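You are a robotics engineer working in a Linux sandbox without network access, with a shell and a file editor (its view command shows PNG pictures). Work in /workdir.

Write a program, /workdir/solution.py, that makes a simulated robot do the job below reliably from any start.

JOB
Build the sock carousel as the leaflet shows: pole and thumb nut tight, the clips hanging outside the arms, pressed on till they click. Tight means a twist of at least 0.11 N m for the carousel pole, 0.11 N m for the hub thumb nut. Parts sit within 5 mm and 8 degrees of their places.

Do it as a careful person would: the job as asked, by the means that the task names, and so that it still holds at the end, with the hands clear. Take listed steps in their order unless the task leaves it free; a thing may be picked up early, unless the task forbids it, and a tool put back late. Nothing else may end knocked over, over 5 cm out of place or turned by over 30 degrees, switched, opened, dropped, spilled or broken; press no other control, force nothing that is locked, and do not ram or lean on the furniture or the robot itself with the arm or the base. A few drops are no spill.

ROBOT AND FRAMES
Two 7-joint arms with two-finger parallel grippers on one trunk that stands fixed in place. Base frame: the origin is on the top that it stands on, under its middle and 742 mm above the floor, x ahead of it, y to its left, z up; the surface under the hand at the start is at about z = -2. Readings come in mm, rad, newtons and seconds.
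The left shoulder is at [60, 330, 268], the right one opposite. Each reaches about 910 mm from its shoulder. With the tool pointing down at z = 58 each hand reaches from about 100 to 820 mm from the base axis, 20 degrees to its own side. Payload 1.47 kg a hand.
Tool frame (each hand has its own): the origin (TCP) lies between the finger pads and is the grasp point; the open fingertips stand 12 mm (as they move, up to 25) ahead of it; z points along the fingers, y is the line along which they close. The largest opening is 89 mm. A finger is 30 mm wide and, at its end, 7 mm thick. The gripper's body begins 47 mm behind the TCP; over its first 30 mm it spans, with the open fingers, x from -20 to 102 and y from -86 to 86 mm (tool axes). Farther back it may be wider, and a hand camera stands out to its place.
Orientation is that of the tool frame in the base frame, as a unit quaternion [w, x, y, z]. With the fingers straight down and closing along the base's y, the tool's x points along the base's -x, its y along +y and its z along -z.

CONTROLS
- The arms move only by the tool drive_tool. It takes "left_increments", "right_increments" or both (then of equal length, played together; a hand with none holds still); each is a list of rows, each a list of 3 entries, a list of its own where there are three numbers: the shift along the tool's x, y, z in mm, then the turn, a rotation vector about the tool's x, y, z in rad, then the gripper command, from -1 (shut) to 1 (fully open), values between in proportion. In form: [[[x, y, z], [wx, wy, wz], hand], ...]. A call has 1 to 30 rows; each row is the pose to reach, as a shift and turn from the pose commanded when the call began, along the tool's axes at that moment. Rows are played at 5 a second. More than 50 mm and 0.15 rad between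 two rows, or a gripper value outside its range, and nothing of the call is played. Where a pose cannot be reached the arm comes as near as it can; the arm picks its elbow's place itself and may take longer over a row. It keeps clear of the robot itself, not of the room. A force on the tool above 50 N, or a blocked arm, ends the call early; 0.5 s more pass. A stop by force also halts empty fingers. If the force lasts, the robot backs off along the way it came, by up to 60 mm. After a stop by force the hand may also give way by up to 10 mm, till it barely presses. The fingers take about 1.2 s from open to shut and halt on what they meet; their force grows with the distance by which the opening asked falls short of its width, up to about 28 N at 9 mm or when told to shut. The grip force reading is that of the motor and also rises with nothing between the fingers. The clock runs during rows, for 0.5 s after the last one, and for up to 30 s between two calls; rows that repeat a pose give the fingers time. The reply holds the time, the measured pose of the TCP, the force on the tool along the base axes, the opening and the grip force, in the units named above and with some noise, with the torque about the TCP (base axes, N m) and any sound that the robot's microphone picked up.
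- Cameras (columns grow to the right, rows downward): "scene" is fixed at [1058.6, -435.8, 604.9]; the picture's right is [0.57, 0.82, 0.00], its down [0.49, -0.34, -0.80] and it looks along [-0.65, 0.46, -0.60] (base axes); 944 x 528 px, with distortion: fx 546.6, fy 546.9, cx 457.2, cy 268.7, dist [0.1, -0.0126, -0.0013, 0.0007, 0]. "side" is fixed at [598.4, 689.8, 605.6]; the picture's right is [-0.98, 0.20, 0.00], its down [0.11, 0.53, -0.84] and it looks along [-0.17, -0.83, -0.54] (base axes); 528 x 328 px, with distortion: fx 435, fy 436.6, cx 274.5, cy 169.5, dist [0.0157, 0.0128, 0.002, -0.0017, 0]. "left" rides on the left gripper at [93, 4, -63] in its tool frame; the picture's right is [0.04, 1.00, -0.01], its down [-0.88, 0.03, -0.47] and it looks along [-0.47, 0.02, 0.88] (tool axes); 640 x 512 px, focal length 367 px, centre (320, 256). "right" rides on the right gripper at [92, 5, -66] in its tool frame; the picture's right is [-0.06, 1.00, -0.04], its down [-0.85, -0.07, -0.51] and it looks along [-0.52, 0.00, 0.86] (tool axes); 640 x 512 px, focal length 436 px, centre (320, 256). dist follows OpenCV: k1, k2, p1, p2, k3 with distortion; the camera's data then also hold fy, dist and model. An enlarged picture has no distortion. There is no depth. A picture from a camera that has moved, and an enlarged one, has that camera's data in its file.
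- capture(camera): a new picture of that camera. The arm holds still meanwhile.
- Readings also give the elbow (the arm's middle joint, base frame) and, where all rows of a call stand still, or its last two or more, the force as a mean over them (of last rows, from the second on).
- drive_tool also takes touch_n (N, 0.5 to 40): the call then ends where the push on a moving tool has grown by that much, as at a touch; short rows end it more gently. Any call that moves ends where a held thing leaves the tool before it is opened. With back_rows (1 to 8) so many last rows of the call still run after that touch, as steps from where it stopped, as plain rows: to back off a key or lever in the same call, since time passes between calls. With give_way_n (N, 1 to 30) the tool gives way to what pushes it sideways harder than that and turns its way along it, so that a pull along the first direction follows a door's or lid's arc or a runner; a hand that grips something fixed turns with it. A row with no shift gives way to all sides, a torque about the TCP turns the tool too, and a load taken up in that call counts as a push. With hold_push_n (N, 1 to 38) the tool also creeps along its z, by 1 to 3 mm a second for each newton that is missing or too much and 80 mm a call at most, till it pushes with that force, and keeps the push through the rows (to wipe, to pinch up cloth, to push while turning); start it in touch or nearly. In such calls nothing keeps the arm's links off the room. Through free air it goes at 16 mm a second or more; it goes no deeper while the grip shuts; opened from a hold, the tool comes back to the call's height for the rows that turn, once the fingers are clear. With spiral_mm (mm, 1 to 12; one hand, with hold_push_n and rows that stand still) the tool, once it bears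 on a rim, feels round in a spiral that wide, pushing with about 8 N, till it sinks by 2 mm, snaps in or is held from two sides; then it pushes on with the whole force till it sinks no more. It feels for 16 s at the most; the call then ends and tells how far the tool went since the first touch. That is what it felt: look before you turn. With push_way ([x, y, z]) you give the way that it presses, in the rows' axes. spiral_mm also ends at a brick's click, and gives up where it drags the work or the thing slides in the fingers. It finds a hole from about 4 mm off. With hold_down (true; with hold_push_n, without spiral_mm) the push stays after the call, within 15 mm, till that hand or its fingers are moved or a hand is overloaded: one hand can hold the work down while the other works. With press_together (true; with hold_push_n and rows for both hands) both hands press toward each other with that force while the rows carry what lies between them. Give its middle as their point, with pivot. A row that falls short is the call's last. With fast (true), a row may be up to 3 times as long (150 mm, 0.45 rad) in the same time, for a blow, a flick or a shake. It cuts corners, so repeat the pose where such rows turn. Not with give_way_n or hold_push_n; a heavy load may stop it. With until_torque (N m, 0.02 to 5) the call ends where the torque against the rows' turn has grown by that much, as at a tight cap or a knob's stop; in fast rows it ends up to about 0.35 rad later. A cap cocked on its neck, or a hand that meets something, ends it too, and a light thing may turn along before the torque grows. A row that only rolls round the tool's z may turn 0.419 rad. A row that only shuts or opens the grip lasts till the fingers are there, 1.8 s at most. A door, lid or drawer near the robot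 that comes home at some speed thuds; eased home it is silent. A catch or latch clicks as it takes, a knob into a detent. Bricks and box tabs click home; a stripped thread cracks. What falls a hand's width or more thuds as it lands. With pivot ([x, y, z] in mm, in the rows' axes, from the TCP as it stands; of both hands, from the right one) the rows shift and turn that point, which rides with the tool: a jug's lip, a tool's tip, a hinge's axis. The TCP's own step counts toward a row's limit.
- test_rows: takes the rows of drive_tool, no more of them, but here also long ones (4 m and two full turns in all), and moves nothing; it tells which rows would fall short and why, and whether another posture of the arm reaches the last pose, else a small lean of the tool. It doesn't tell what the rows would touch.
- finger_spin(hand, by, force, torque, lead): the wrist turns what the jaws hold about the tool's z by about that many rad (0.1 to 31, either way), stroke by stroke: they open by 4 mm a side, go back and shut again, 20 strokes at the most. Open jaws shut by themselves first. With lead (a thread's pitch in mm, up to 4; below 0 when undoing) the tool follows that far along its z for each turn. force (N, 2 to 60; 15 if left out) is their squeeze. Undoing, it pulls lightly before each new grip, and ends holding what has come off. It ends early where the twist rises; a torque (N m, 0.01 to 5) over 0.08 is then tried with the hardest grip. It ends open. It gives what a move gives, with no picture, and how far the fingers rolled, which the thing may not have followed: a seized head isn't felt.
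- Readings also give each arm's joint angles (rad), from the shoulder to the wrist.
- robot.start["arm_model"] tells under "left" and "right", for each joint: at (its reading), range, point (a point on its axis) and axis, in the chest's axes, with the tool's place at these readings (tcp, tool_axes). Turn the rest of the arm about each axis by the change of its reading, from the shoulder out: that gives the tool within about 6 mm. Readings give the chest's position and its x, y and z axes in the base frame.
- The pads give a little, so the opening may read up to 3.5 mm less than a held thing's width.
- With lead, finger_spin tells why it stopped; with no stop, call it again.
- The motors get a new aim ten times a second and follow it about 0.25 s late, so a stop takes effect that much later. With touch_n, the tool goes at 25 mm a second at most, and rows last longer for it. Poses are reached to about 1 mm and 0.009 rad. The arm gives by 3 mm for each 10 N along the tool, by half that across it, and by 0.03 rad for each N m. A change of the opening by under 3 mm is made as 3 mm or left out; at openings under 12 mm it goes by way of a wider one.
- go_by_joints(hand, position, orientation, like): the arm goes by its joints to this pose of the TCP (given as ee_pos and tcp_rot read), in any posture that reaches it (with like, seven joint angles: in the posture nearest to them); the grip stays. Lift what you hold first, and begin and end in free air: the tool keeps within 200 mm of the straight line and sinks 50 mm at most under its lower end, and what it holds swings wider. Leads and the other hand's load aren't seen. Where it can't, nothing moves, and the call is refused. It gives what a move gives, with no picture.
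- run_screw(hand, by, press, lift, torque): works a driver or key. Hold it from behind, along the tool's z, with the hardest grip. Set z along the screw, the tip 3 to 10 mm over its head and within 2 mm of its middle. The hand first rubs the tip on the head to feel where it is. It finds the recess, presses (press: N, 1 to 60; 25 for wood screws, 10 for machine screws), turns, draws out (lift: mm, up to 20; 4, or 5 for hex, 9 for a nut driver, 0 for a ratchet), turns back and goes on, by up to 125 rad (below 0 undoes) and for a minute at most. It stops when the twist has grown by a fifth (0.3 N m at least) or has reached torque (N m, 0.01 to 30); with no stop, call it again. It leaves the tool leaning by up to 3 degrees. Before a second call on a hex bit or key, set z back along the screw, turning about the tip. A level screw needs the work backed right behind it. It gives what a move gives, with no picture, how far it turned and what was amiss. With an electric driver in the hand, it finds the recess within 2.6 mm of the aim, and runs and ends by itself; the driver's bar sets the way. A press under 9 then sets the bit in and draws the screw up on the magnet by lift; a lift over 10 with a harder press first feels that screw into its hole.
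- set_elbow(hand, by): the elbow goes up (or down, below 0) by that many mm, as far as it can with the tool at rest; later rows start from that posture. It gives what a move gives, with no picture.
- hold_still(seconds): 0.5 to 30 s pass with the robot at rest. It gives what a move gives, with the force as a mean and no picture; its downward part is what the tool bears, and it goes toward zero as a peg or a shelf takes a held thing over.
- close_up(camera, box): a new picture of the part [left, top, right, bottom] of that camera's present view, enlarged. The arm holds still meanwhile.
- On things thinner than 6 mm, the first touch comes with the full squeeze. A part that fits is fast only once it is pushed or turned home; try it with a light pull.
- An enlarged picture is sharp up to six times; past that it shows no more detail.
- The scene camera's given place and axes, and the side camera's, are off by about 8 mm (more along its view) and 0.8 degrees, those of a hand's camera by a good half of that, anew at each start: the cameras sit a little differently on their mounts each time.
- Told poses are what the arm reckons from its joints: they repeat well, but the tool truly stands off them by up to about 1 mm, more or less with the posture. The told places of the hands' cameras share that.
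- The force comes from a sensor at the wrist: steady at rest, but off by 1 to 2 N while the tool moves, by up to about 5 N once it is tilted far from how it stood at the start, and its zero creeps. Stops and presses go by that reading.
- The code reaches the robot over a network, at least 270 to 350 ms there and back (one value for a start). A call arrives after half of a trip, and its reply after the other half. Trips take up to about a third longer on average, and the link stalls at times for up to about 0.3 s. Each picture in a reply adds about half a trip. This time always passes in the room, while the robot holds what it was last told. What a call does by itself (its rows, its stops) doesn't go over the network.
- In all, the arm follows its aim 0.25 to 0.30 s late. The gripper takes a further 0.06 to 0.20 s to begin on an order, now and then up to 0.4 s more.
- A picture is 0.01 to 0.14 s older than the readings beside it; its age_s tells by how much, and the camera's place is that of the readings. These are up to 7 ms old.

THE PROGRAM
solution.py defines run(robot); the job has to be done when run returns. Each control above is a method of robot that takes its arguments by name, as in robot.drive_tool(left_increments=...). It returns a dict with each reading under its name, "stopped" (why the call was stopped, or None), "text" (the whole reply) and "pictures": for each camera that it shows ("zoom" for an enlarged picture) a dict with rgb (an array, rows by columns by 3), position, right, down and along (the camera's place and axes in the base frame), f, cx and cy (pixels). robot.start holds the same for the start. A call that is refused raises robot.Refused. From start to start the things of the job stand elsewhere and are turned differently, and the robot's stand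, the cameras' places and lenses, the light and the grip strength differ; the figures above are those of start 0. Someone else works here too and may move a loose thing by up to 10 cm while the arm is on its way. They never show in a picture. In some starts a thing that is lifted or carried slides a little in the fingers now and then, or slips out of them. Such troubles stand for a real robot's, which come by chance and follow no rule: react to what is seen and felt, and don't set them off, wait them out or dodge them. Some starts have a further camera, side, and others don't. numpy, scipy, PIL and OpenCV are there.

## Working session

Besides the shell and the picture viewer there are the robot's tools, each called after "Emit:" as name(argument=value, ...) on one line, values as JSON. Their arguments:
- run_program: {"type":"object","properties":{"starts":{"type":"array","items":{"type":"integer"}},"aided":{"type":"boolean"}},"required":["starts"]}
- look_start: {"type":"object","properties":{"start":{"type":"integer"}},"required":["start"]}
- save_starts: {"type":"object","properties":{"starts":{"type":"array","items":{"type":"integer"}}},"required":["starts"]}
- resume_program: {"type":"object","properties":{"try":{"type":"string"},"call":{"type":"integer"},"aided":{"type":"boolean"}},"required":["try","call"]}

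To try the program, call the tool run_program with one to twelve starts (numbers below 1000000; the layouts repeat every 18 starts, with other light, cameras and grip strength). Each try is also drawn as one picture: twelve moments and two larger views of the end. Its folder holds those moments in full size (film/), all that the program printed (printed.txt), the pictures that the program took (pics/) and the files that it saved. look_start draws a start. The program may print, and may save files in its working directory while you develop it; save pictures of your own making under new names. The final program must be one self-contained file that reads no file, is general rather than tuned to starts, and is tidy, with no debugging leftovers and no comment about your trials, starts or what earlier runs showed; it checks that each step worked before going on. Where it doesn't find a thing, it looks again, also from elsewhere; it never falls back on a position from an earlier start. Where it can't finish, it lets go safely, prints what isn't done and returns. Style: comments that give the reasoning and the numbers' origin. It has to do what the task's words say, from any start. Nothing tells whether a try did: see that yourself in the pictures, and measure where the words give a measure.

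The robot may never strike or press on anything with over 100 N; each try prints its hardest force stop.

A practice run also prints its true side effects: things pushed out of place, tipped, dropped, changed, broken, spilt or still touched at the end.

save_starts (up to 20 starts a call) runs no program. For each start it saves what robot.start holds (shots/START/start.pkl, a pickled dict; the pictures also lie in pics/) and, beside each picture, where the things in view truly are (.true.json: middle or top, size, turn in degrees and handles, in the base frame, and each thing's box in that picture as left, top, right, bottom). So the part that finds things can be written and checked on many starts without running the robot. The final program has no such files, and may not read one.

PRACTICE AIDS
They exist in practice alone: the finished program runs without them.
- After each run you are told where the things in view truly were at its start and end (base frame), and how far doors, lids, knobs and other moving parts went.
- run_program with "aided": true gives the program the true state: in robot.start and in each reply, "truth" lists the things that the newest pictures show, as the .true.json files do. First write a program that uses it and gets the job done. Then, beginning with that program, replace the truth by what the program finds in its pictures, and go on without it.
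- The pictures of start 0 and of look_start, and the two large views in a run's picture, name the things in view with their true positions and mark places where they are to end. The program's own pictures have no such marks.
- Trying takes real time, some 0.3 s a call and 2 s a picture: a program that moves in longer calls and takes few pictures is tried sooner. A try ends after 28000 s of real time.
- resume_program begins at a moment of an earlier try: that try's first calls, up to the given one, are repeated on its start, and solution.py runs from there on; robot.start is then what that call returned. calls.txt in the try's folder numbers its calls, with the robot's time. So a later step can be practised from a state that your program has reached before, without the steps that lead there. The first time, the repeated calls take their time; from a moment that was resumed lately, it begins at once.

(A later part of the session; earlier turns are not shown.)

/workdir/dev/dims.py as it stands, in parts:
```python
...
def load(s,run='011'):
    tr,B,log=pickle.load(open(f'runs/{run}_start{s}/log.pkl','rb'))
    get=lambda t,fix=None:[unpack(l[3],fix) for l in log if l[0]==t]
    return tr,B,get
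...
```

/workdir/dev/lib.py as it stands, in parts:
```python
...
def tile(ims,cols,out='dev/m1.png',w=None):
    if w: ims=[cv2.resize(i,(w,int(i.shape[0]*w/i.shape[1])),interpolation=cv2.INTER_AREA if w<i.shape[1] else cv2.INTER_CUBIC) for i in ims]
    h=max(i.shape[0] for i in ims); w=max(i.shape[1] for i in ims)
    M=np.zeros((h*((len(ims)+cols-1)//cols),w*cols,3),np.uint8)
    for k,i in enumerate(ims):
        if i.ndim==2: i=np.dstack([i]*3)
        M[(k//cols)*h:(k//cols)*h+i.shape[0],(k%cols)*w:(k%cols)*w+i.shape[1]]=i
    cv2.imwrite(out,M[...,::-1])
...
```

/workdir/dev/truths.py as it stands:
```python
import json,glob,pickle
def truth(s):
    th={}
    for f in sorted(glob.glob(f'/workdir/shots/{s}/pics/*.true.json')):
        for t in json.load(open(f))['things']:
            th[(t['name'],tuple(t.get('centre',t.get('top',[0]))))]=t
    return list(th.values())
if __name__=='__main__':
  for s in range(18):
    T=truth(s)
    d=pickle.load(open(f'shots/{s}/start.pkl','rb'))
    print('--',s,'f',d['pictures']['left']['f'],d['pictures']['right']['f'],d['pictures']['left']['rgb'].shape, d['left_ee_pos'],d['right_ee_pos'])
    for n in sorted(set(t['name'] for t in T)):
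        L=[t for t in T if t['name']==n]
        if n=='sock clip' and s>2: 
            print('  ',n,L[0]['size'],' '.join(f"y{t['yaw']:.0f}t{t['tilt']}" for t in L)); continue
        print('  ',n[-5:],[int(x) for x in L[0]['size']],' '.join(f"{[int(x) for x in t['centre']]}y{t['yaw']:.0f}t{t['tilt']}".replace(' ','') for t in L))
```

```bash
cd /workdir && cat src/h_hand.py exp/base2.py exp/e4.py dev/lib.py
```

```text
# --------------------------------------------------------------------------
# Moving a hand.
# --------------------------------------------------------------------------

class Trouble(Exception):
    """A step did not work out; the caller may look again and retry."""


class Hand:
    """One arm with its gripper and camera. load is the part that it holds, at hold in the tool frame."""

    def __init__(self, robot, name, scene):
        self.robot, self.name, self.scene, self.other = robot, name, scene, None
        start = robot.start
        self.chain = Chain(start["arm_model"][name], pose(np.array(start["chest axes"]).T, start["chest position"]))
        self.read(start)
        first = View(start["pictures"][name], name)
        self.mount, self.fix = inv(self.T) @ first.told, np.eye(4)
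        self.f, self.centre, self.size = first.f, first.centre, first.size
        self.grip, self.load, self.hold, self.held_gap = 1.0, None, None, 0.0
        self.random, self.known_balls = np.random.default_rng(0), {}

    # ---- readings

    def read(self, reply):
        if self.name + "_ee_pos" in reply:
            w, x, y, z = reply[self.name + "_tcp_rot"]
            self.T = pose(Rotation.from_quat([x, y, z, w]).as_matrix(), reply[self.name + "_ee_pos"])
            self.q, self.gap = np.array(reply[self.name + "_joint angles"]), reply[self.name + "_finger_gap"]
            self.force = np.array(reply[self.name + "_contact_force"])
            self.torque = np.array(reply[self.name + "_torque"])

    def call(self, control, **arguments):
        reply = getattr(self.robot, control)(**arguments)
        self.read(reply)
        self.other.read(reply)
        return reply

    # ---- shape

    def solids(self, T=None, gap=None):
        gripper = finger_solids(self.gap if gap is None else gap) + palm_solids(self.mount @ self.fix)
        return placed(gripper, self.T if T is None else T)

    def balls(self, gap, fine=False):
        """The gripper as balls in the tool frame: few and large for travelling, or fine for grasping."""
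        key = round(gap), fine
        if key not in self.known_balls:
            solids = self.solids(np.eye(4), key[0])
            if fine:
                tips = [box(31, (s * key[0] / 2, s * (key[0] / 2 + 7)), tip_reach(key[0]) - np.array([2, 0]))
                        for s in (-1, 1)]
                balls = [s.balls(12) for s in solids] + [s.balls(1, 5) for s in tips]
            else:
                balls = [Solid(s.T, np.maximum(s.half, 8) + 1).balls(22, 1.7) for s in solids]
            self.known_balls[key] = np.vstack(balls)
        return self.known_balls[key]

    def travel_balls(self):
        balls = self.balls(self.gap)
        return balls if self.load is None else np.vstack([balls, carried(self.load.kind.balls, [self.hold])[0]])

    def whole_body(self, q=None, tool=None):
        q = self.q if q is None else q
        return np.concatenate([self.chain.balls(q), carried(self.travel_balls() if tool is None else tool,
                                                            self.chain.tcp(q))], 1)

    def clearance(self, Q, solids, tool=None, other=None, arm_only=False):
        """The least room that each posture leaves to the solids, to the other arm and to the arm itself."""
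        Q = np.atleast_2d(Q)
        arm = self.chain.balls(Q)
        tool = carried(self.travel_balls() if tool is None else tool, self.chain.tcp(Q))
        joints = LINK_BALLS[:, 0]
        moving, outer = arm[:, joints >= 2], np.concatenate([arm[:, joints >= 6], tool], 1)
        other = self.other.whole_body() if other is None else other
        least = [room(moving, solids, 40), room_between(outer, arm[:, joints <= 3]),
                 room_between(tool, arm[:, (joints == 4) | (joints == 5)]) + 10, room_between(moving, other)]
        if not arm_only:
            least += [room(tool, solids, 40), room_between(tool, other)]
        return np.min(least, 0)

    # ---- travelling by the joints

    def plan(self, goal, margin=18.0):
        """Postures that lead to the goal in straight joint moves, clear of everything; or None."""
        solids, tool, other = self.scene.solids(), self.travel_balls(), self.other.whole_body()
        ends = np.array([self.q, goal])
        at_ends, end_places = self.clearance(ends, solids, tool, other), self.chain.tcp(ends)[:, :3, 3]

        def free(a, b):
            count = int(np.abs(b - a) @ (650, 650, 450, 500, 280, 280, 110) / 35) + 3
            Q = np.linspace(a, b, count)
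            for some in (Q[count // 8::max(count // 4, 1)], Q):
                # Near a cramped start or goal the room may be as small as it is there.
                away = norm(self.chain.tcp(some)[:, None, :3, 3] - end_places)
                need = np.minimum(margin, (at_ends - 1.5 + 0.12 * away).min(1))
                if (self.clearance(some, solids, tool, other) < need).any():
                    return False
            return True

        if free(*ends):
            return [goal]
        # Grow a tree from each end, first to raised poses, then at random, until they see each other.
        trees = [[[q]] for q in ends]
        middle = ends.mean(0)
        for attempt in range(70):
            side = attempt % 2
            branch = trees[side][0 if attempt < 10 else self.random.integers(len(trees[side]))]
            if attempt < 10:
                seed, rise = ((middle, 120), (branch[0], 100), (branch[0], 200), (middle, 250), (branch[0], 320))[attempt // 2]
                (q,), (good,) = self.chain.solve(shift(z=rise) @ self.chain.tcp(seed), [seed])
            else:
                towards = self.rest_posture() if attempt % 4 < 2 else ends[1 - side]
                q = branch[-1] + (towards - branch[-1]) * self.random.uniform(0, 1, 7) + self.random.normal(0, 0.2, 7)
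                good = ((q > self.chain.lo + 0.1) & (q < self.chain.hi - 0.1)).all() and q[3] > 0.7
            if not good or not free(branch[-1], q):
                continue
            trees[side].append(branch + [q])
            for opposite in sorted(trees[1 - side], key=lambda b: norm(b[-1] - q))[:3]:
                if free(q, opposite[-1]):
                    path = branch + [q] + opposite[::-1]
                    return (path[::-1] if side else path)[1:]
        return None

    def joint_move(self, q, splits=3):
        """One straight joint move; in halves where the robot would refuse it whole."""
        way = self.chain.tcp(np.linspace(self.q, q, 9))
        places = way[:, :3, 3]
        # The robot allows 200 mm off the straight line and 50 mm under the lower end.
        wide = norm(places - np.linspace(places[0], places[-1], 9)).max() > 160
        if not splits or not (wide or places[[0, -1], 2].min() - places[:, 2].min() > 35):
            x, y, z, w = Rotation.from_matrix(way[-1, :3, :3]).as_quat().tolist()
            try:
                reply = self.call("go_by_joints", hand=self.name, position=places[-1].tolist(),
                                  orientation=[w, x, y, z], like=q.tolist())
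                return not reply["stopped"] and np.abs(self.q - q).max() < 0.8
            except self.robot.Refused:
                if not splits:
                    return False
        return self.joint_move((self.q + q) / 2, splits - 1) and self.joint_move(q, splits - 1)

    def go(self, q):
        """Travels to the posture; tells whether it got there."""
        for margin in (18.0, 32.0):
            path = self.plan(q, margin)
            if path is None:
                return False
            if all(self.joint_move(step) for step in path):
                return True
        return False

    def effort(self, q):
        return self.chain.strain(q) + np.abs(q - self.q) @ (0.15, 0.15, 0.15, 0.15, 0.15, 0.15, 0.06)

    def reachable(self, poses, margin=20.0, other=None):
        """(index, posture) for each way to stand freely at one of the tool poses, least effort first."""
        ways = [(k, q) for k, some in enumerate(self.chain.postures(poses)) for q in some]
        if ways:
            free = self.clearance([q for _, q in ways], self.scene.solids(), other=other) > margin
            ways = [way for way, ok in zip(ways, free) if ok]
        return sorted(ways, key=lambda way: self.effort(way[1]))

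    def rest_posture(self):
        """Folded up high and swung to its own side, out of the other arm's way and of the cameras'."""
        return np.array([-0.45, -0.45, 0.0, 1.85, 0.0, 1.7, np.clip(self.q[6], -2.6, 2.6)])

    def rest(self):
        return np.abs(self.q - self.rest_posture())[:6].max() < 0.3 or self.go(self.rest_posture())

    # ---- straight moves and the grip

    def rows(self, T, step=40.0):
        distance, angle = apart(self.T, T)
        count = max(1, int(np.ceil(max(distance / step, angle / 0.13))))
        D = inv(self.T) @ T
        return [[(D[:3, 3] * k / count).tolist(), (rotvec(D[:3, :3]) * k / count).tolist(), self.grip]
                for k in range(1, count + 1)]

    def drive(self, rows, **options):
        return self.call("drive_tool", **{self.name + "_increments": rows}, **options)

    def still(self, count=1, **options):
        return self.drive([[[0, 0, 0], [0, 0, 0], self.grip]] * count, **options)

    def slide(self, T, step=40.0, **options):
        """Moves the tool straight to T, step mm a row; ends early where the robot stops it."""
        for _ in range(6):
            rows = self.rows(T, step)
            reply = self.drive(rows[:30], **options)
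            if reply["stopped"] or len(rows) <= 30:
                break
        return reply

    def settle(self, T, within=0.2):
        """Corrects the millimetre by which a move may miss its pose."""
        for _ in range(4):
            distance, angle = apart(self.T, T)
            if distance < within and angle < 0.004:
                break
            rows = self.rows(T, 15.0)[:28]
            self.drive(rows + rows[-1:] * 2)

    def jaws(self, gap):
        self.grip = float(np.clip(2 * gap / FULL_GAP - 1, -1, 1))
        return self.still()

    # ---- the camera

    def view(self, picture):
        blockers = self.solids()[:10] + self.other.solids()
        return View(picture, self.name, self.fix, blockers)

    def snap(self, point=None, radius=None):
        """A picture; with a point and a radius, enlarged to show just that ball."""
        if point is not None:
            p = apply(inv(self.T @ self.mount @ self.fix), point)
            scale = self.f / max(p[2], 30.0)
            area = zoom_box(p[:2] * scale + self.centre, radius * scale * norm(p) / max(p[2], 30.0), self.size)
            if area:
                return self.view(self.robot.close_up(camera=self.name, box=area)["pictures"]["zoom"])
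        return self.view(self.robot.capture(camera=self.name)["pictures"][self.name])

    def viewing_poses(self, point, way, distance, rolls=8):
        """Tool poses that put the camera that far from the point along way. The point comes
        a little above the picture's middle, since the fingers fill its lower part."""
        camera = frame(point + way * distance, -way, EY)
        return [camera @ turn(EZ, roll) @ turn(EX, -0.1) @ inv(self.mount @ self.fix)
                for roll in np.arange(rolls) * 2 * np.pi / rolls]

    def look(self, point, ways, distance, radius=None):
        """Looks at the point from the first of the directions that the arm can take; or None."""
        for way in ways:
            for _, q in self.reachable(self.viewing_poses(point, way, distance))[:2]:
                if self.go(q):
                    return self.snap(None if radius is None else point, radius)
        return None


def zoom_box(pixel, radius, size):
    """The part of a picture round a pixel for close_up, or None where there is little to gain."""
    half = size / size.min() * max(radius, size.min() / 12)
    if half[0] > 0.45 * size[0]:
        return None
    pixel = np.clip(pixel, half, size - half)
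    return [int(round(v)) for v in (*(pixel - half), *(pixel + half))]


import pickle,time
np.set_printoptions(precision=2,suppress=True,linewidth=160)
def truth(r,name): return [t for t in r['truth'] if t['name']==name]
def pack(v): return dict(rgb=v.rgb,position=v.told[:3,3],along=v.told[:3,2],right=v.told[:3,0],f=v.f,cx=v.centre[0],cy=v.centre[1],camera=v.camera,T=v.T,blockers=[(s.T,s.half,s.round) for s in v.blockers])
class Sc:
    def solids(self): return self.S
def run(robot):
    sc=Sc(); p=truth(robot.start,'carousel pole')[0]
    B=shift(*p['centre'])@turn(EZ,(p['yaw']-90)*DEG)@shift(-225,-110,-16)
    sc.S=placed([box(3000,3000,(-100,30)),box((90,330),(-80,0),(0,65)),box((-230,330),(150,500),(0,100)),box((-230,330),(200,500),(0,200)),box((-230,330),(250,500),(0,330))],B)+[rod(120,(0,1200))]
    R=Hand(robot,'right',sc); L=Hand(robot,'left',sc); R.other=L; L.other=R
    print(L.rest(),L.T[:3,3]); log=[]
    def looks(h,tag,X,rad,specs):
        for az,el,d in specs:
            t=time.process_time()
            v=h.look(np.array(X,float),[heading(az*DEG,el*DEG)],d,rad)
            print(tag,az,el,d,v is not None,'%.1f'%(time.process_time()-t),end='; ')
            if v: log.append((tag,h.T,h.q,pack(v)))
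        print()
    looks(R,'board',B[:3,3],None,[(180,80,520),(250,55,450),(200,50,450)])
    looks(R,'board',apply(B,(200,0,0)),None,[(180,65,350),(230,50,350)])
    looks(R,'board',apply(B,(-230,0,0)),None,[(0,70,350),(270,55,350)])
    looks(R,'leaf',apply(B,(50,250,150)),None,[(250,30,550),(280,45,500)])
    ring=[(180,55,200),(120,55,200),(60,60,200),(0,60,200),(300,50,220),(240,45,230),(180,88,190),(200,75,360)]
    looks(R,'hub',truth(robot.start,'arm hub')[0]['centre'],42,ring)
    looks(R,'cover',truth(robot.start,'hub cover')[0]['centre'],42,ring[3:7])
    looks(R,'base',B[:3,3]+[0,0,20],80,ring[:2]+ring[4:7])
    looks(R,'stud',B[:3,3]+[0,0,20],25,ring[:2]+ring[4:7])
    looks(R,'nut',truth(robot.start,'hub thumb nut')[0]['centre'],28,[(180,40,260),(240,35,260),(210,60,220),(270,40,260)])
    looks(R,'pole',p['centre'],120,[(180,60,260),(240,45,260),(210,70,260),(270,45,260)])
    looks(R,'clip',truth(robot.start,'sock clip')[0]['centre'],42,[(180,35,260),(240,35,260),(150,40,260),(210,70,220),(290,35,260)])
    A=sorted(truth(robot.start,'carousel arm'),key=lambda t:-t['centre'][0])
    for k in range(3): looks(R,'arm%d'%k,A[k]['centre'],58,[(0,50,220),(70,50,220),(290,50,220),(0,85,220)])
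    print(R.rest(),R.T[:3,3])
    looks(L,'hubL',truth(robot.start,'arm hub')[0]['centre'],42,ring+[(120,40,300),(160,45,300)])
    pickle.dump((robot.start['truth'],B,log),open('log.pkl','wb'))
import glob,pickle,sys,os,json,time
os.chdir('/workdir')
for f in sorted(glob.glob('/workdir/src/*_*.py')): exec(compile(open(f).read(),f,'exec'))
from truths import truth as true_things
np.set_printoptions(precision=2,suppress=True,linewidth=180)
def start_of(s): return pickle.load(open(f'/workdir/shots/{s}/start.pkl','rb'))
def tile(ims,cols,out='dev/m1.png',w=None):
    if w: ims=[cv2.resize(i,(w,int(i.shape[0]*w/i.shape[1])),interpolation=cv2.INTER_AREA if w<i.shape[1] else cv2.INTER_CUBIC) for i in ims]
    h=max(i.shape[0] for i in ims); w=max(i.shape[1] for i in ims)
    M=np.zeros((h*((len(ims)+cols-1)//cols),w*cols,3),np.uint8)
    for k,i in enumerate(ims):
        if i.ndim==2: i=np.dstack([i]*3)
        M[(k//cols)*h:(k//cols)*h+i.shape[0],(k%cols)*w:(k%cols)*w+i.shape[1]]=i
    cv2.imwrite(out,M[...,::-1])
def label(im,t,at=(4,16),col=(255,0,0),s=.5): cv2.putText(im,str(t),(int(at[0]),int(at[1])),cv2.FONT_HERSHEY_SIMPLEX,s,col,1,cv2.LINE_AA); return im
def unpack(p,fix=None):
    v=View(p,p['camera'],fix,[Solid(*b) for b in p['blockers']])
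    if fix is None: v.T=p['T']
    return v
def draw(view,shape,T,im=None,S=1.0,others=(),col=None,within=0.4):
    if im is None: im=cv2.resize(view.rgb,None,fx=S,fy=S,interpolation=cv2.INTER_CUBIC)
    vis=shape.visible(view,T,others)
    if len(vis[0])<4: return im
    e=Edges(view,shape,T,within,vis)
    for p,ok in zip((e.pixels+.5)*S-.5,(e.strength>.3)&(np.abs(e.offset)<e.reach)):
        cv2.circle(im,(int(p[0]*16),int(p[1]*16)),18,col or ((0,255,0) if ok else (255,0,255)),-1,cv2.LINE_AA,4)
    return im
```

View /workdir/start0/pics/000_scene.png

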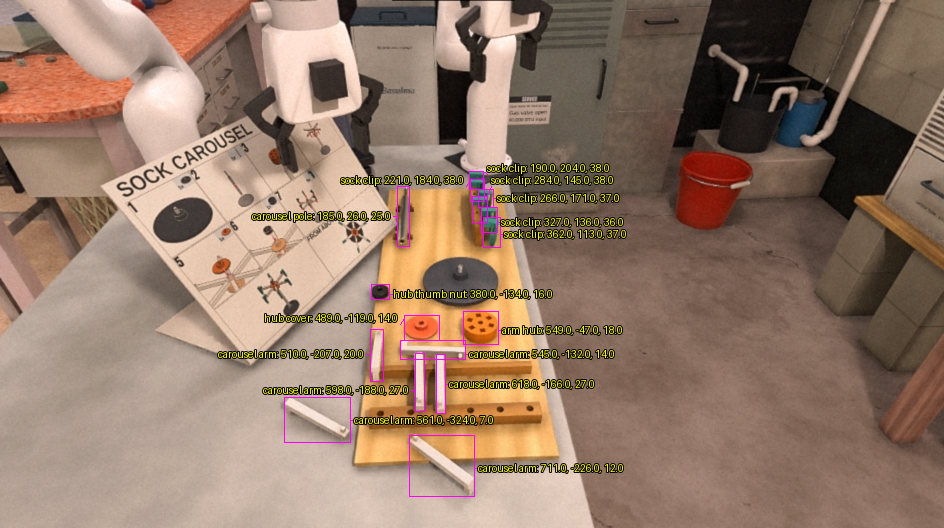

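```bash
cd /workdir && cat dev/dims.py dev/truths.py dev/montage.py && ls runs runs/011_start16 && python3 -c "
import sys; sys.path.insert(0,'dev')
from truths import truth
for t in truth(16): print(t)
"
```

```text
from lib import *
def fitdims(views,make,d0,T,pitch,first=2.0,last=0.25,colour=None,sig=None,others=(),rounds=4):
    """views: list of lists (one per instance); T: list of poses"""
    names=list(d0); d=np.array([d0[n] for n in names],float); dd=d.copy(); T=[t.copy() for t in T]
    sd=np.array([(sig or {}).get(n,1.0) for n in names]); n=len(d); N0=n+6*len(T); allv=list({id(v):v for vs in views for v in vs}.values()); N=N0+3*len(allv); off=np.zeros(3*len(allv))
    for reach in narrowing(first,last)+[last]*rounds:
        sh=Shape(make(**dict(zip(names,d))),pitch,colour)
        shs=[]
        for i in range(n):
            for h in (1e-3,-1e-3):
                s2=Shape(make(**dict(zip(names,d+np.eye(n)[i]*h))),pitch,colour)
                if len(s2.core)==len(sh.core): break
            shs.append((s2,h))
        H=np.diag(np.r_[sd**-2.,np.tile([.01]*3+[10]*3,len(T)),np.full(N-N0,16.)]); g=np.r_[-(d-dd)/sd**2,np.zeros(N0-n),-off*16]; res=[]
        for k,(vs,Tk) in enumerate(zip(views,T)):
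            for v in vs:
                vis=sh.visible(v,Tk,others)
                if len(vis[0])<4: continue
                e=Edges(v,sh,Tk,reach,vis); J=np.zeros((N,len(e.index))); eye=np.linalg.solve(Tk[:3,:3],v.eye-Tk[:3,3])
                for i,(s2,h) in enumerate(shs): J[i]=((v.project(apply(Tk,s2.contour(eye)[0][e.index]))-e.pixels)*e.normal).sum(1)/h
                for i in range(6): J[n+6*k+i]=((v.project(apply(nudged(Tk,np.eye(6)[i]*1e-4),e.points))-e.pixels)*e.normal).sum(1)/1e-4
                for i in range(3): J[N0+3*allv.index(v)+i]=((v.project(apply(Tk,e.points)-np.eye(3)[i]*1e-4)-e.pixels)*e.normal).sum(1)/1e-4
                J[:n]=np.clip(J[:n],-3*e.scale,3*e.scale)
                w=J*e.weights()/e.reach**2; H+=w@J.T; g+=w@e.offset; res.append(np.abs(e.offset[e.found])/e.scale)
        x=np.linalg.solve(H,g); d+=x[:n]; off+=x[N0:]; [setattr(v,'T',shift(*m)@v.T) for v,m in zip(allv,x[N0:].reshape(-1,3))]; T=[nudged(t,x[n+6*k:n+6*k+6]) for k,t in enumerate(T)]
    err=np.sqrt(np.diag(np.linalg.inv(H)))
    print(' '.join(f'{a}={b:.2f}'+('?' if c>.3 else '') for a,b,c in zip(names,d,err)),'| med res %.3f'%np.median(np.concatenate(res)),[round(support(vs,sh,t),2) for vs,t in zip(views,T)])
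    return dict(zip(names,d)),T,sh
def hubm(D,H,r,w,bore):
    return [rod(D,(0,H)),rod(bore,(0,H),hole=True)]+[box((r-w/2,r+w/2),w,(H-14,H),hole=True).placed(turn(EZ,k*np.pi/3)) for k in range(6)]
def calib(views,sh,T,verbose=True):
    def term(v): return v,sh,lambda x: v.T@inv(nudged(v.told,x[6:12]))@nudged(T,x[:6])@np.diag([1+x[12]]*3+[1])
    x=align([term(v) for v in views],[10,10,10,.01,.01,.3,5,5,5,.01,.01,.01,.04],[8,8]+narrowing(8,.25)+[.25]*3)
    fix=nudged(np.eye(4),x[6:12]); T=nudged(T,x[:6])@np.diag([1+x[12]]*3+[1])
    for v in views: v.T=v.told@fix
    if verbose: print('fix',x[6:9],x[9:12]/DEG,'scale %.4f'%x[12],T[:3,3],'tilt',x[3:5]/DEG)
    return fix,T
def load(s,run='011'):
    tr,B,log=pickle.load(open(f'runs/{run}_start{s}/log.pkl','rb'))
    get=lambda t,fix=None:[unpack(l[3],fix) for l in log if l[0]==t]
    return tr,B,get
if __name__=='__main__':
  for s in (16,3):
    tr,B,get=load(s); h=[t for t in tr if t['name']=='arm hub'][0]
    T=shift(*h['centre'])@turn(EZ,h['yaw']*DEG)@shift(z=-9.5)
    V=get('hub'); d=dict(D=54,H=19.3,r=17.3,w=8.3,bore=8.2)
    sh=Shape(hubm(**d),2.0)
    best=[]
    for a in (0,30):
        for v in V: v.T=v.told
        fix,T1=calib(V,sh,T@turn(EZ,a*DEG)); best.append((support(V,sh,T1),a,fix,T1))
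    _,a,fix,T1=max(best); print(h['centre'],[b[0] for b in best])
    for it in range(2):
        for v in V: v.T=v.told@fix
        sc=norm(T1[:3,0]); T1[:3,:3]/=sc
        d,(T1,),sh=fitdims([V],hubm,{k:x*sc for k,x in d.items()},[T1],2.0,1.0)
        fix,T1=calib(V,sh,T1)
    for v in V:
        x=align([(v,sh,lambda x: v.T@shift(*x)@inv(v.T)@T1)],[1,1,1],[.5,.3,.2,.2]); print(x,round(support([v],sh,T1),2),end=' ')
    print()
    pickle.dump((fix,d,T1),open(f'dev/cal{s}.pkl','wb'))
  tile([draw(v,sh,T1) for v in V[:3]],3)
import json,glob,pickle
def truth(s):
    th={}
    for f in sorted(glob.glob(f'/workdir/shots/{s}/pics/*.true.json')):
        for t in json.load(open(f))['things']:
            th[(t['name'],tuple(t.get('centre',t.get('top',[0]))))]=t
    return list(th.values())
if __name__=='__main__':
  for s in range(18):
    T=truth(s)
    d=pickle.load(open(f'shots/{s}/start.pkl','rb'))
    print('--',s,'f',d['pictures']['left']['f'],d['pictures']['right']['f'],d['pictures']['left']['rgb'].shape, d['left_ee_pos'],d['right_ee_pos'])
    for n in sorted(set(t['name'] for t in T)):
        L=[t for t in T if t['name']==n]
        if n=='sock clip' and s>2: 
            print('  ',n,L[0]['size'],' '.join(f"y{t['yaw']:.0f}t{t['tilt']}" for t in L)); continue
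        print('  ',n[-5:],[int(x) for x in L[0]['size']],' '.join(f"{[int(x) for x in t['centre']]}y{t['yaw']:.0f}t{t['tilt']}".replace(' ','') for t in L))
import sys
from PIL import Image
def montage(paths, out, cols=3, w=660):
    ims=[Image.open(p).convert('RGB') for p in paths]
    ims=[i.resize((w,int(i.height*w/i.width)),Image.LANCZOS) for i in ims]
    h=max(i.height for i in ims)
    rows=(len(ims)+cols-1)//cols
    M=Image.new('RGB',(cols*w,rows*h))
    for k,i in enumerate(ims): M.paste(i,((k%cols)*w,(k//cols)*h))
    M.save(out)
if __name__=='__main__':
    montage(sys.argv[4:],sys.argv[1],int(sys.argv[2]),int(sys.argv[3]))
runs:
002_start1
003_start15
004_start15
005_start15
006_start16
006_start4
007_start4
008_start4
009_start4
010_start4
011_start16
011_start3

runs/011_start16:
calls.txt
film
film.png
log.pkl
pics
printed.txt
solution.py
{'name': 'arm hub', 'centre': [395.0, -293.0, 15.0], 'size': [53.0, 53.0, 19.0], 'yaw': -82.0, 'tilt': 0, 'foot_top_z': [6.0, 25.0], 'box': [250, 178, 264, 190]}
{'name': 'hub cover', 'centre': [391.0, -178.0, 12.0], 'size': [53.0, 53.0, 11.0], 'yaw': 99.0, 'tilt': 0, 'foot_top_z': [6.0, 17.0], 'box': [276, 175, 289, 183]}
{'name': 'carousel arm', 'centre': [320.0, -380.0, 12.0], 'size': [93.0, 11.0, 31.0], 'yaw': -178.0, 'tilt': 90, 'foot_top_z': [6.0, 17.0], 'box': [227, 171, 237, 186]}
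{'name': 'carousel arm', 'centre': [136.0, -153.0, 1.0], 'size': [93.0, 11.0, 31.0], 'yaw': -80.0, 'tilt': 90, 'foot_top_z': [-4.0, 7.0], 'box': [258, 144, 276, 153]}
{'name': 'carousel arm', 'centre': [234.0, -87.0, 5.0], 'size': [93.0, 11.0, 31.0], 'yaw': 84.0, 'tilt': 9, 'foot_top_z': [-18.0, 27.0], 'box': [278, 152, 298, 159]}
{'name': 'carousel arm', 'centre': [285.0, -241.0, 24.0], 'size': [93.0, 11.0, 31.0], 'yaw': -174.0, 'tilt': 0, 'foot_top_z': [9.0, 40.0], 'box': [254, 158, 265, 174]}
{'name': 'carousel arm', 'centre': [289.0, -210.0, 24.0], 'size': [93.0, 11.0, 31.0], 'yaw': 178.0, 'tilt': 0, 'foot_top_z': [9.0, 40.0], 'box': [263, 156, 271, 173]}
{'name': 'carousel arm', 'centre': [302.0, -171.0, 24.0], 'size': [93.0, 11.0, 31.0], 'yaw': -7.0, 'tilt': 3, 'foot_top_z': [6.0, 42.0], 'box': [273, 157, 281, 169]}
{'name': 'carousel pole', 'centre': [728.0, -128.0, 22.0], 'size': [17.0, 17.0, 210.0], 'yaw': 96.0, 'tilt': 90, 'foot_top_z': [12.0, 31.0], 'box': [315, 205, 349, 242]}
{'name': 'hub thumb nut', 'centre': [504.0, -132.0, 13.0], 'size': [28.0, 28.0, 14.0], 'yaw': -76.0, 'tilt': 0, 'foot_top_z': [6.0, 20.0], 'box': [301, 187, 308, 193]}
{'name': 'sock clip', 'centre': [654.0, -284.0, 35.0], 'size': [28.0, 13.0, 54.0], 'yaw': -84.0, 'tilt': 1, 'foot_top_z': [8.0, 62.0], 'box': [279, 211, 287, 223]}
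{'name': 'sock clip', 'centre': [683.0, -293.0, 34.0], 'size': [28.0, 13.0, 54.0], 'yaw': -94.0, 'tilt': 5, 'foot_top_z': [6.0, 62.0], 'box': [279, 217, 288, 231]}
{'name': 'sock clip', 'centre': [725.0, -276.0, 35.0], 'size': [28.0, 13.0, 54.0], 'yaw': -84.0, 'tilt': 1, 'foot_top_z': [8.0, 62.0], 'box': [289, 223, 298, 237]}
{'name': 'sock clip', 'centre': [758.0, -283.0, 34.0], 'size': [28.0, 13.0, 54.0], 'yaw': -88.0, 'tilt': 6, 'foot_top_z': [6.0, 62.0], 'box': [291, 230, 299, 245]}
{'name': 'sock clip', 'centre': [796.0, -269.0, 35.0], 'size': [28.0, 13.0, 54.0], 'yaw': -84.0, 'tilt': 2, 'foot_top_z': [8.0, 62.0], 'box': [299, 236, 309, 251]}
{'name': 'sock clip', 'centre': [831.0, -265.0, 35.0], 'size': [28.0, 13.0, 54.0], 'yaw': -84.0, 'tilt': 1, 'foot_top_z': [8.0, 62.0], 'box': [305, 242, 315, 258]}
```

```bash
cd /workdir && cat dev/dims2.py && python3 - <<'E'
import sys; sys.path.insert(0,'dev')
from dims import *
tr,B,get=load(16)
ims=[]
for t in ('clip','nut','cover','arm0','pole','stud'):
    V=get(t); ims+= [V[0].rgb,V[-1].rgb]
tile(ims,4,w=480)
E
```

```text
from dims import *
def armm(x0,x1,w,h,pw,pl,px,qw,ql,f,pyaw,qyaw):
    return [box((x0,x1),w,(0,h),f),box(pw,pw,(-pl,1),.3).placed(turn(EZ,pyaw*DEG)),box(qw,qw,(h-1,h+ql),.3).placed(shift(px)@turn(EZ,qyaw*DEG))]
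def clipm(x0,x1,w,z1,z2,bx,bw,l0,l1,l2,l3,lw,lz):
    return [box((x0,x1),w,(z1,z2),.8),box((x0,bx),bw,(0,z1+1),.5),box((l0,l1),lw,(lz,z1+1),.4),box((l2,l3),lw,(lz,z1+1),.4)]
def coverm(D,h,d,H,bore): return [rod(D,(0,h),.8),rod(d,(h-1,H),.5),rod(bore,(0,H),hole=True)]
def nutm(D,h,H,d,bore): return [rod(D,(h,H),.8),rod(d,(0,h+1),.3),rod(bore,(0,H),hole=True)]
def basem(D,h,d,H,sd,sh,td,d2,h2): return [rod(D,(0,h),1.5),rod(d,(H-1,H)),rod(sd,(H-1,sh-1)),rod(td,(sh-.5,sh)),rod(d2,(h2-.01,h2))]
def polem(D,L,d,L2): return [rod(D,(0,L),.5),rod(d,(L-1,L2),.7)]
ims=[]
for s in (16,3):
    tr,B,get=load(s); fix,d,Th=pickle.load(open(f'dev/cal{s}.pkl','rb')); sc=d['D']/56; S=np.diag([sc]*3+[1]); print('start',s,sc)
    g=lambda n:[t for t in tr if t['name']==n]
    fitdims([get('hub',fix)],hubm,{k:x/sc for k,x in d.items()},[Th@S],2.0,1.0)
    def init(V,sh,t,Rs=(np.eye(4),)):
        c=[]
        for R in Rs:
            T=fit(V,sh,shift(*t['centre'])@turn(EZ,t['yaw']*DEG)@R@S@shift(*-sh.middle),2.5,.6); c.append((support(V,sh,T),T))
        return max(c,key=lambda c:c[0])[1]
    d=dict(x0=-4.5,x1=94.5,w=11.5,h=10,pw=8,pl=15,px=87,qw=5,ql=8,f=.8,pyaw=0,qyaw=0); sh=Shape(armm(**d),2.0)
    A=sorted(g('carousel arm'),key=lambda t:-t['centre'][0]); VV=[get('arm%d'%k,fix) for k in range(3)]
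    TT=[init(V,sh,t,[turn(EX,a*DEG) for a in (0,90,-90)]) for V,t in zip(VV,A)]
    d,TT,sh=fitdims(VV,armm,d,TT,1.5,1.5,sig=dict(pyaw=10,qyaw=10))
    if s==16: ims+=[draw(VV[0][3],sh,TT[0]),draw(VV[1][0],sh,TT[1])]
    d=dict(x0=-7,x1=23,w=14,z1=7,z2=12,bx=7,bw=14,l0=10,l1=13,l2=19,l3=22,lw=12,lz=-30); sh=Shape(clipm(**{**d,'lz':-45}),2.0)
    V=get('clip',fix); TT=[init(V,sh,t) for t in g('sock clip')[:1]]
    d,TT,sh=fitdims([V],clipm,d,TT,1.5,1.5,sig=dict(x0=.01,lz=.01))
    if s==16: ims+=[draw(V[0],sh,TT[0]),draw(V[1],sh,TT[0])]
    d=dict(D=56,h=3,d=22,H=12,bore=8.4); sh=Shape(coverm(**d),2.0); V=get('cover',fix)
    d,TT,sh=fitdims([V],coverm,d,[init(V,sh,g('hub cover')[0])],1.5,1.5)
    if s==16: ims+=[draw(V[2],sh,TT[0])]
    d=dict(D=29,h=4,H=15,d=20,bore=9); sh=Shape(nutm(**d),2.0); V=get('nut',fix)
    d,TT,sh=fitdims([V],nutm,d,[init(V,sh,g('hub thumb nut')[0])],1.5,1.5,sig=dict(H=.01))
    if s==16: ims+=[draw(V[1],sh,TT[0])]
    d=dict(D=18,L=168,d=8,L2=223); sh=Shape(polem(**d),2.0); V=get('pole',fix)
    d,TT,sh=fitdims([V],polem,d,[init(V,sh,g('carousel pole')[0],[turn(EX,np.pi/2)])],2,2.5,.4)
    if s==16: ims+=[draw(V[1],sh,TT[0])]
    d=dict(D=140,h=10,d=26,H=22,sd=8,sh=36,td=6,d2=30,h2=12); sh=Shape(basem(**d),3.0); V=get('base',fix)
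    T=fit(V,Shape(basem(**d)[:1],3.0),shift(*B[:2,3],Th[2,3])@S,20,1,sigma=[30,30,.1,1e-4,1e-4,1e-4])
    V+=get('stud',fix)
    d,TT,sh=fitdims([V],basem,d,[T],1.5,3,sig={k:2 for k in d}); print(TT[0][:3,3],Th[2,3])
    if s==16: ims+=[draw(V[3],sh,TT[0]),draw(V[6],sh,TT[0])]
    pickle.dump((fix,sc,TT[0]),open(f'dev/base{s}.pkl','wb'))
tile(ims,3)
```

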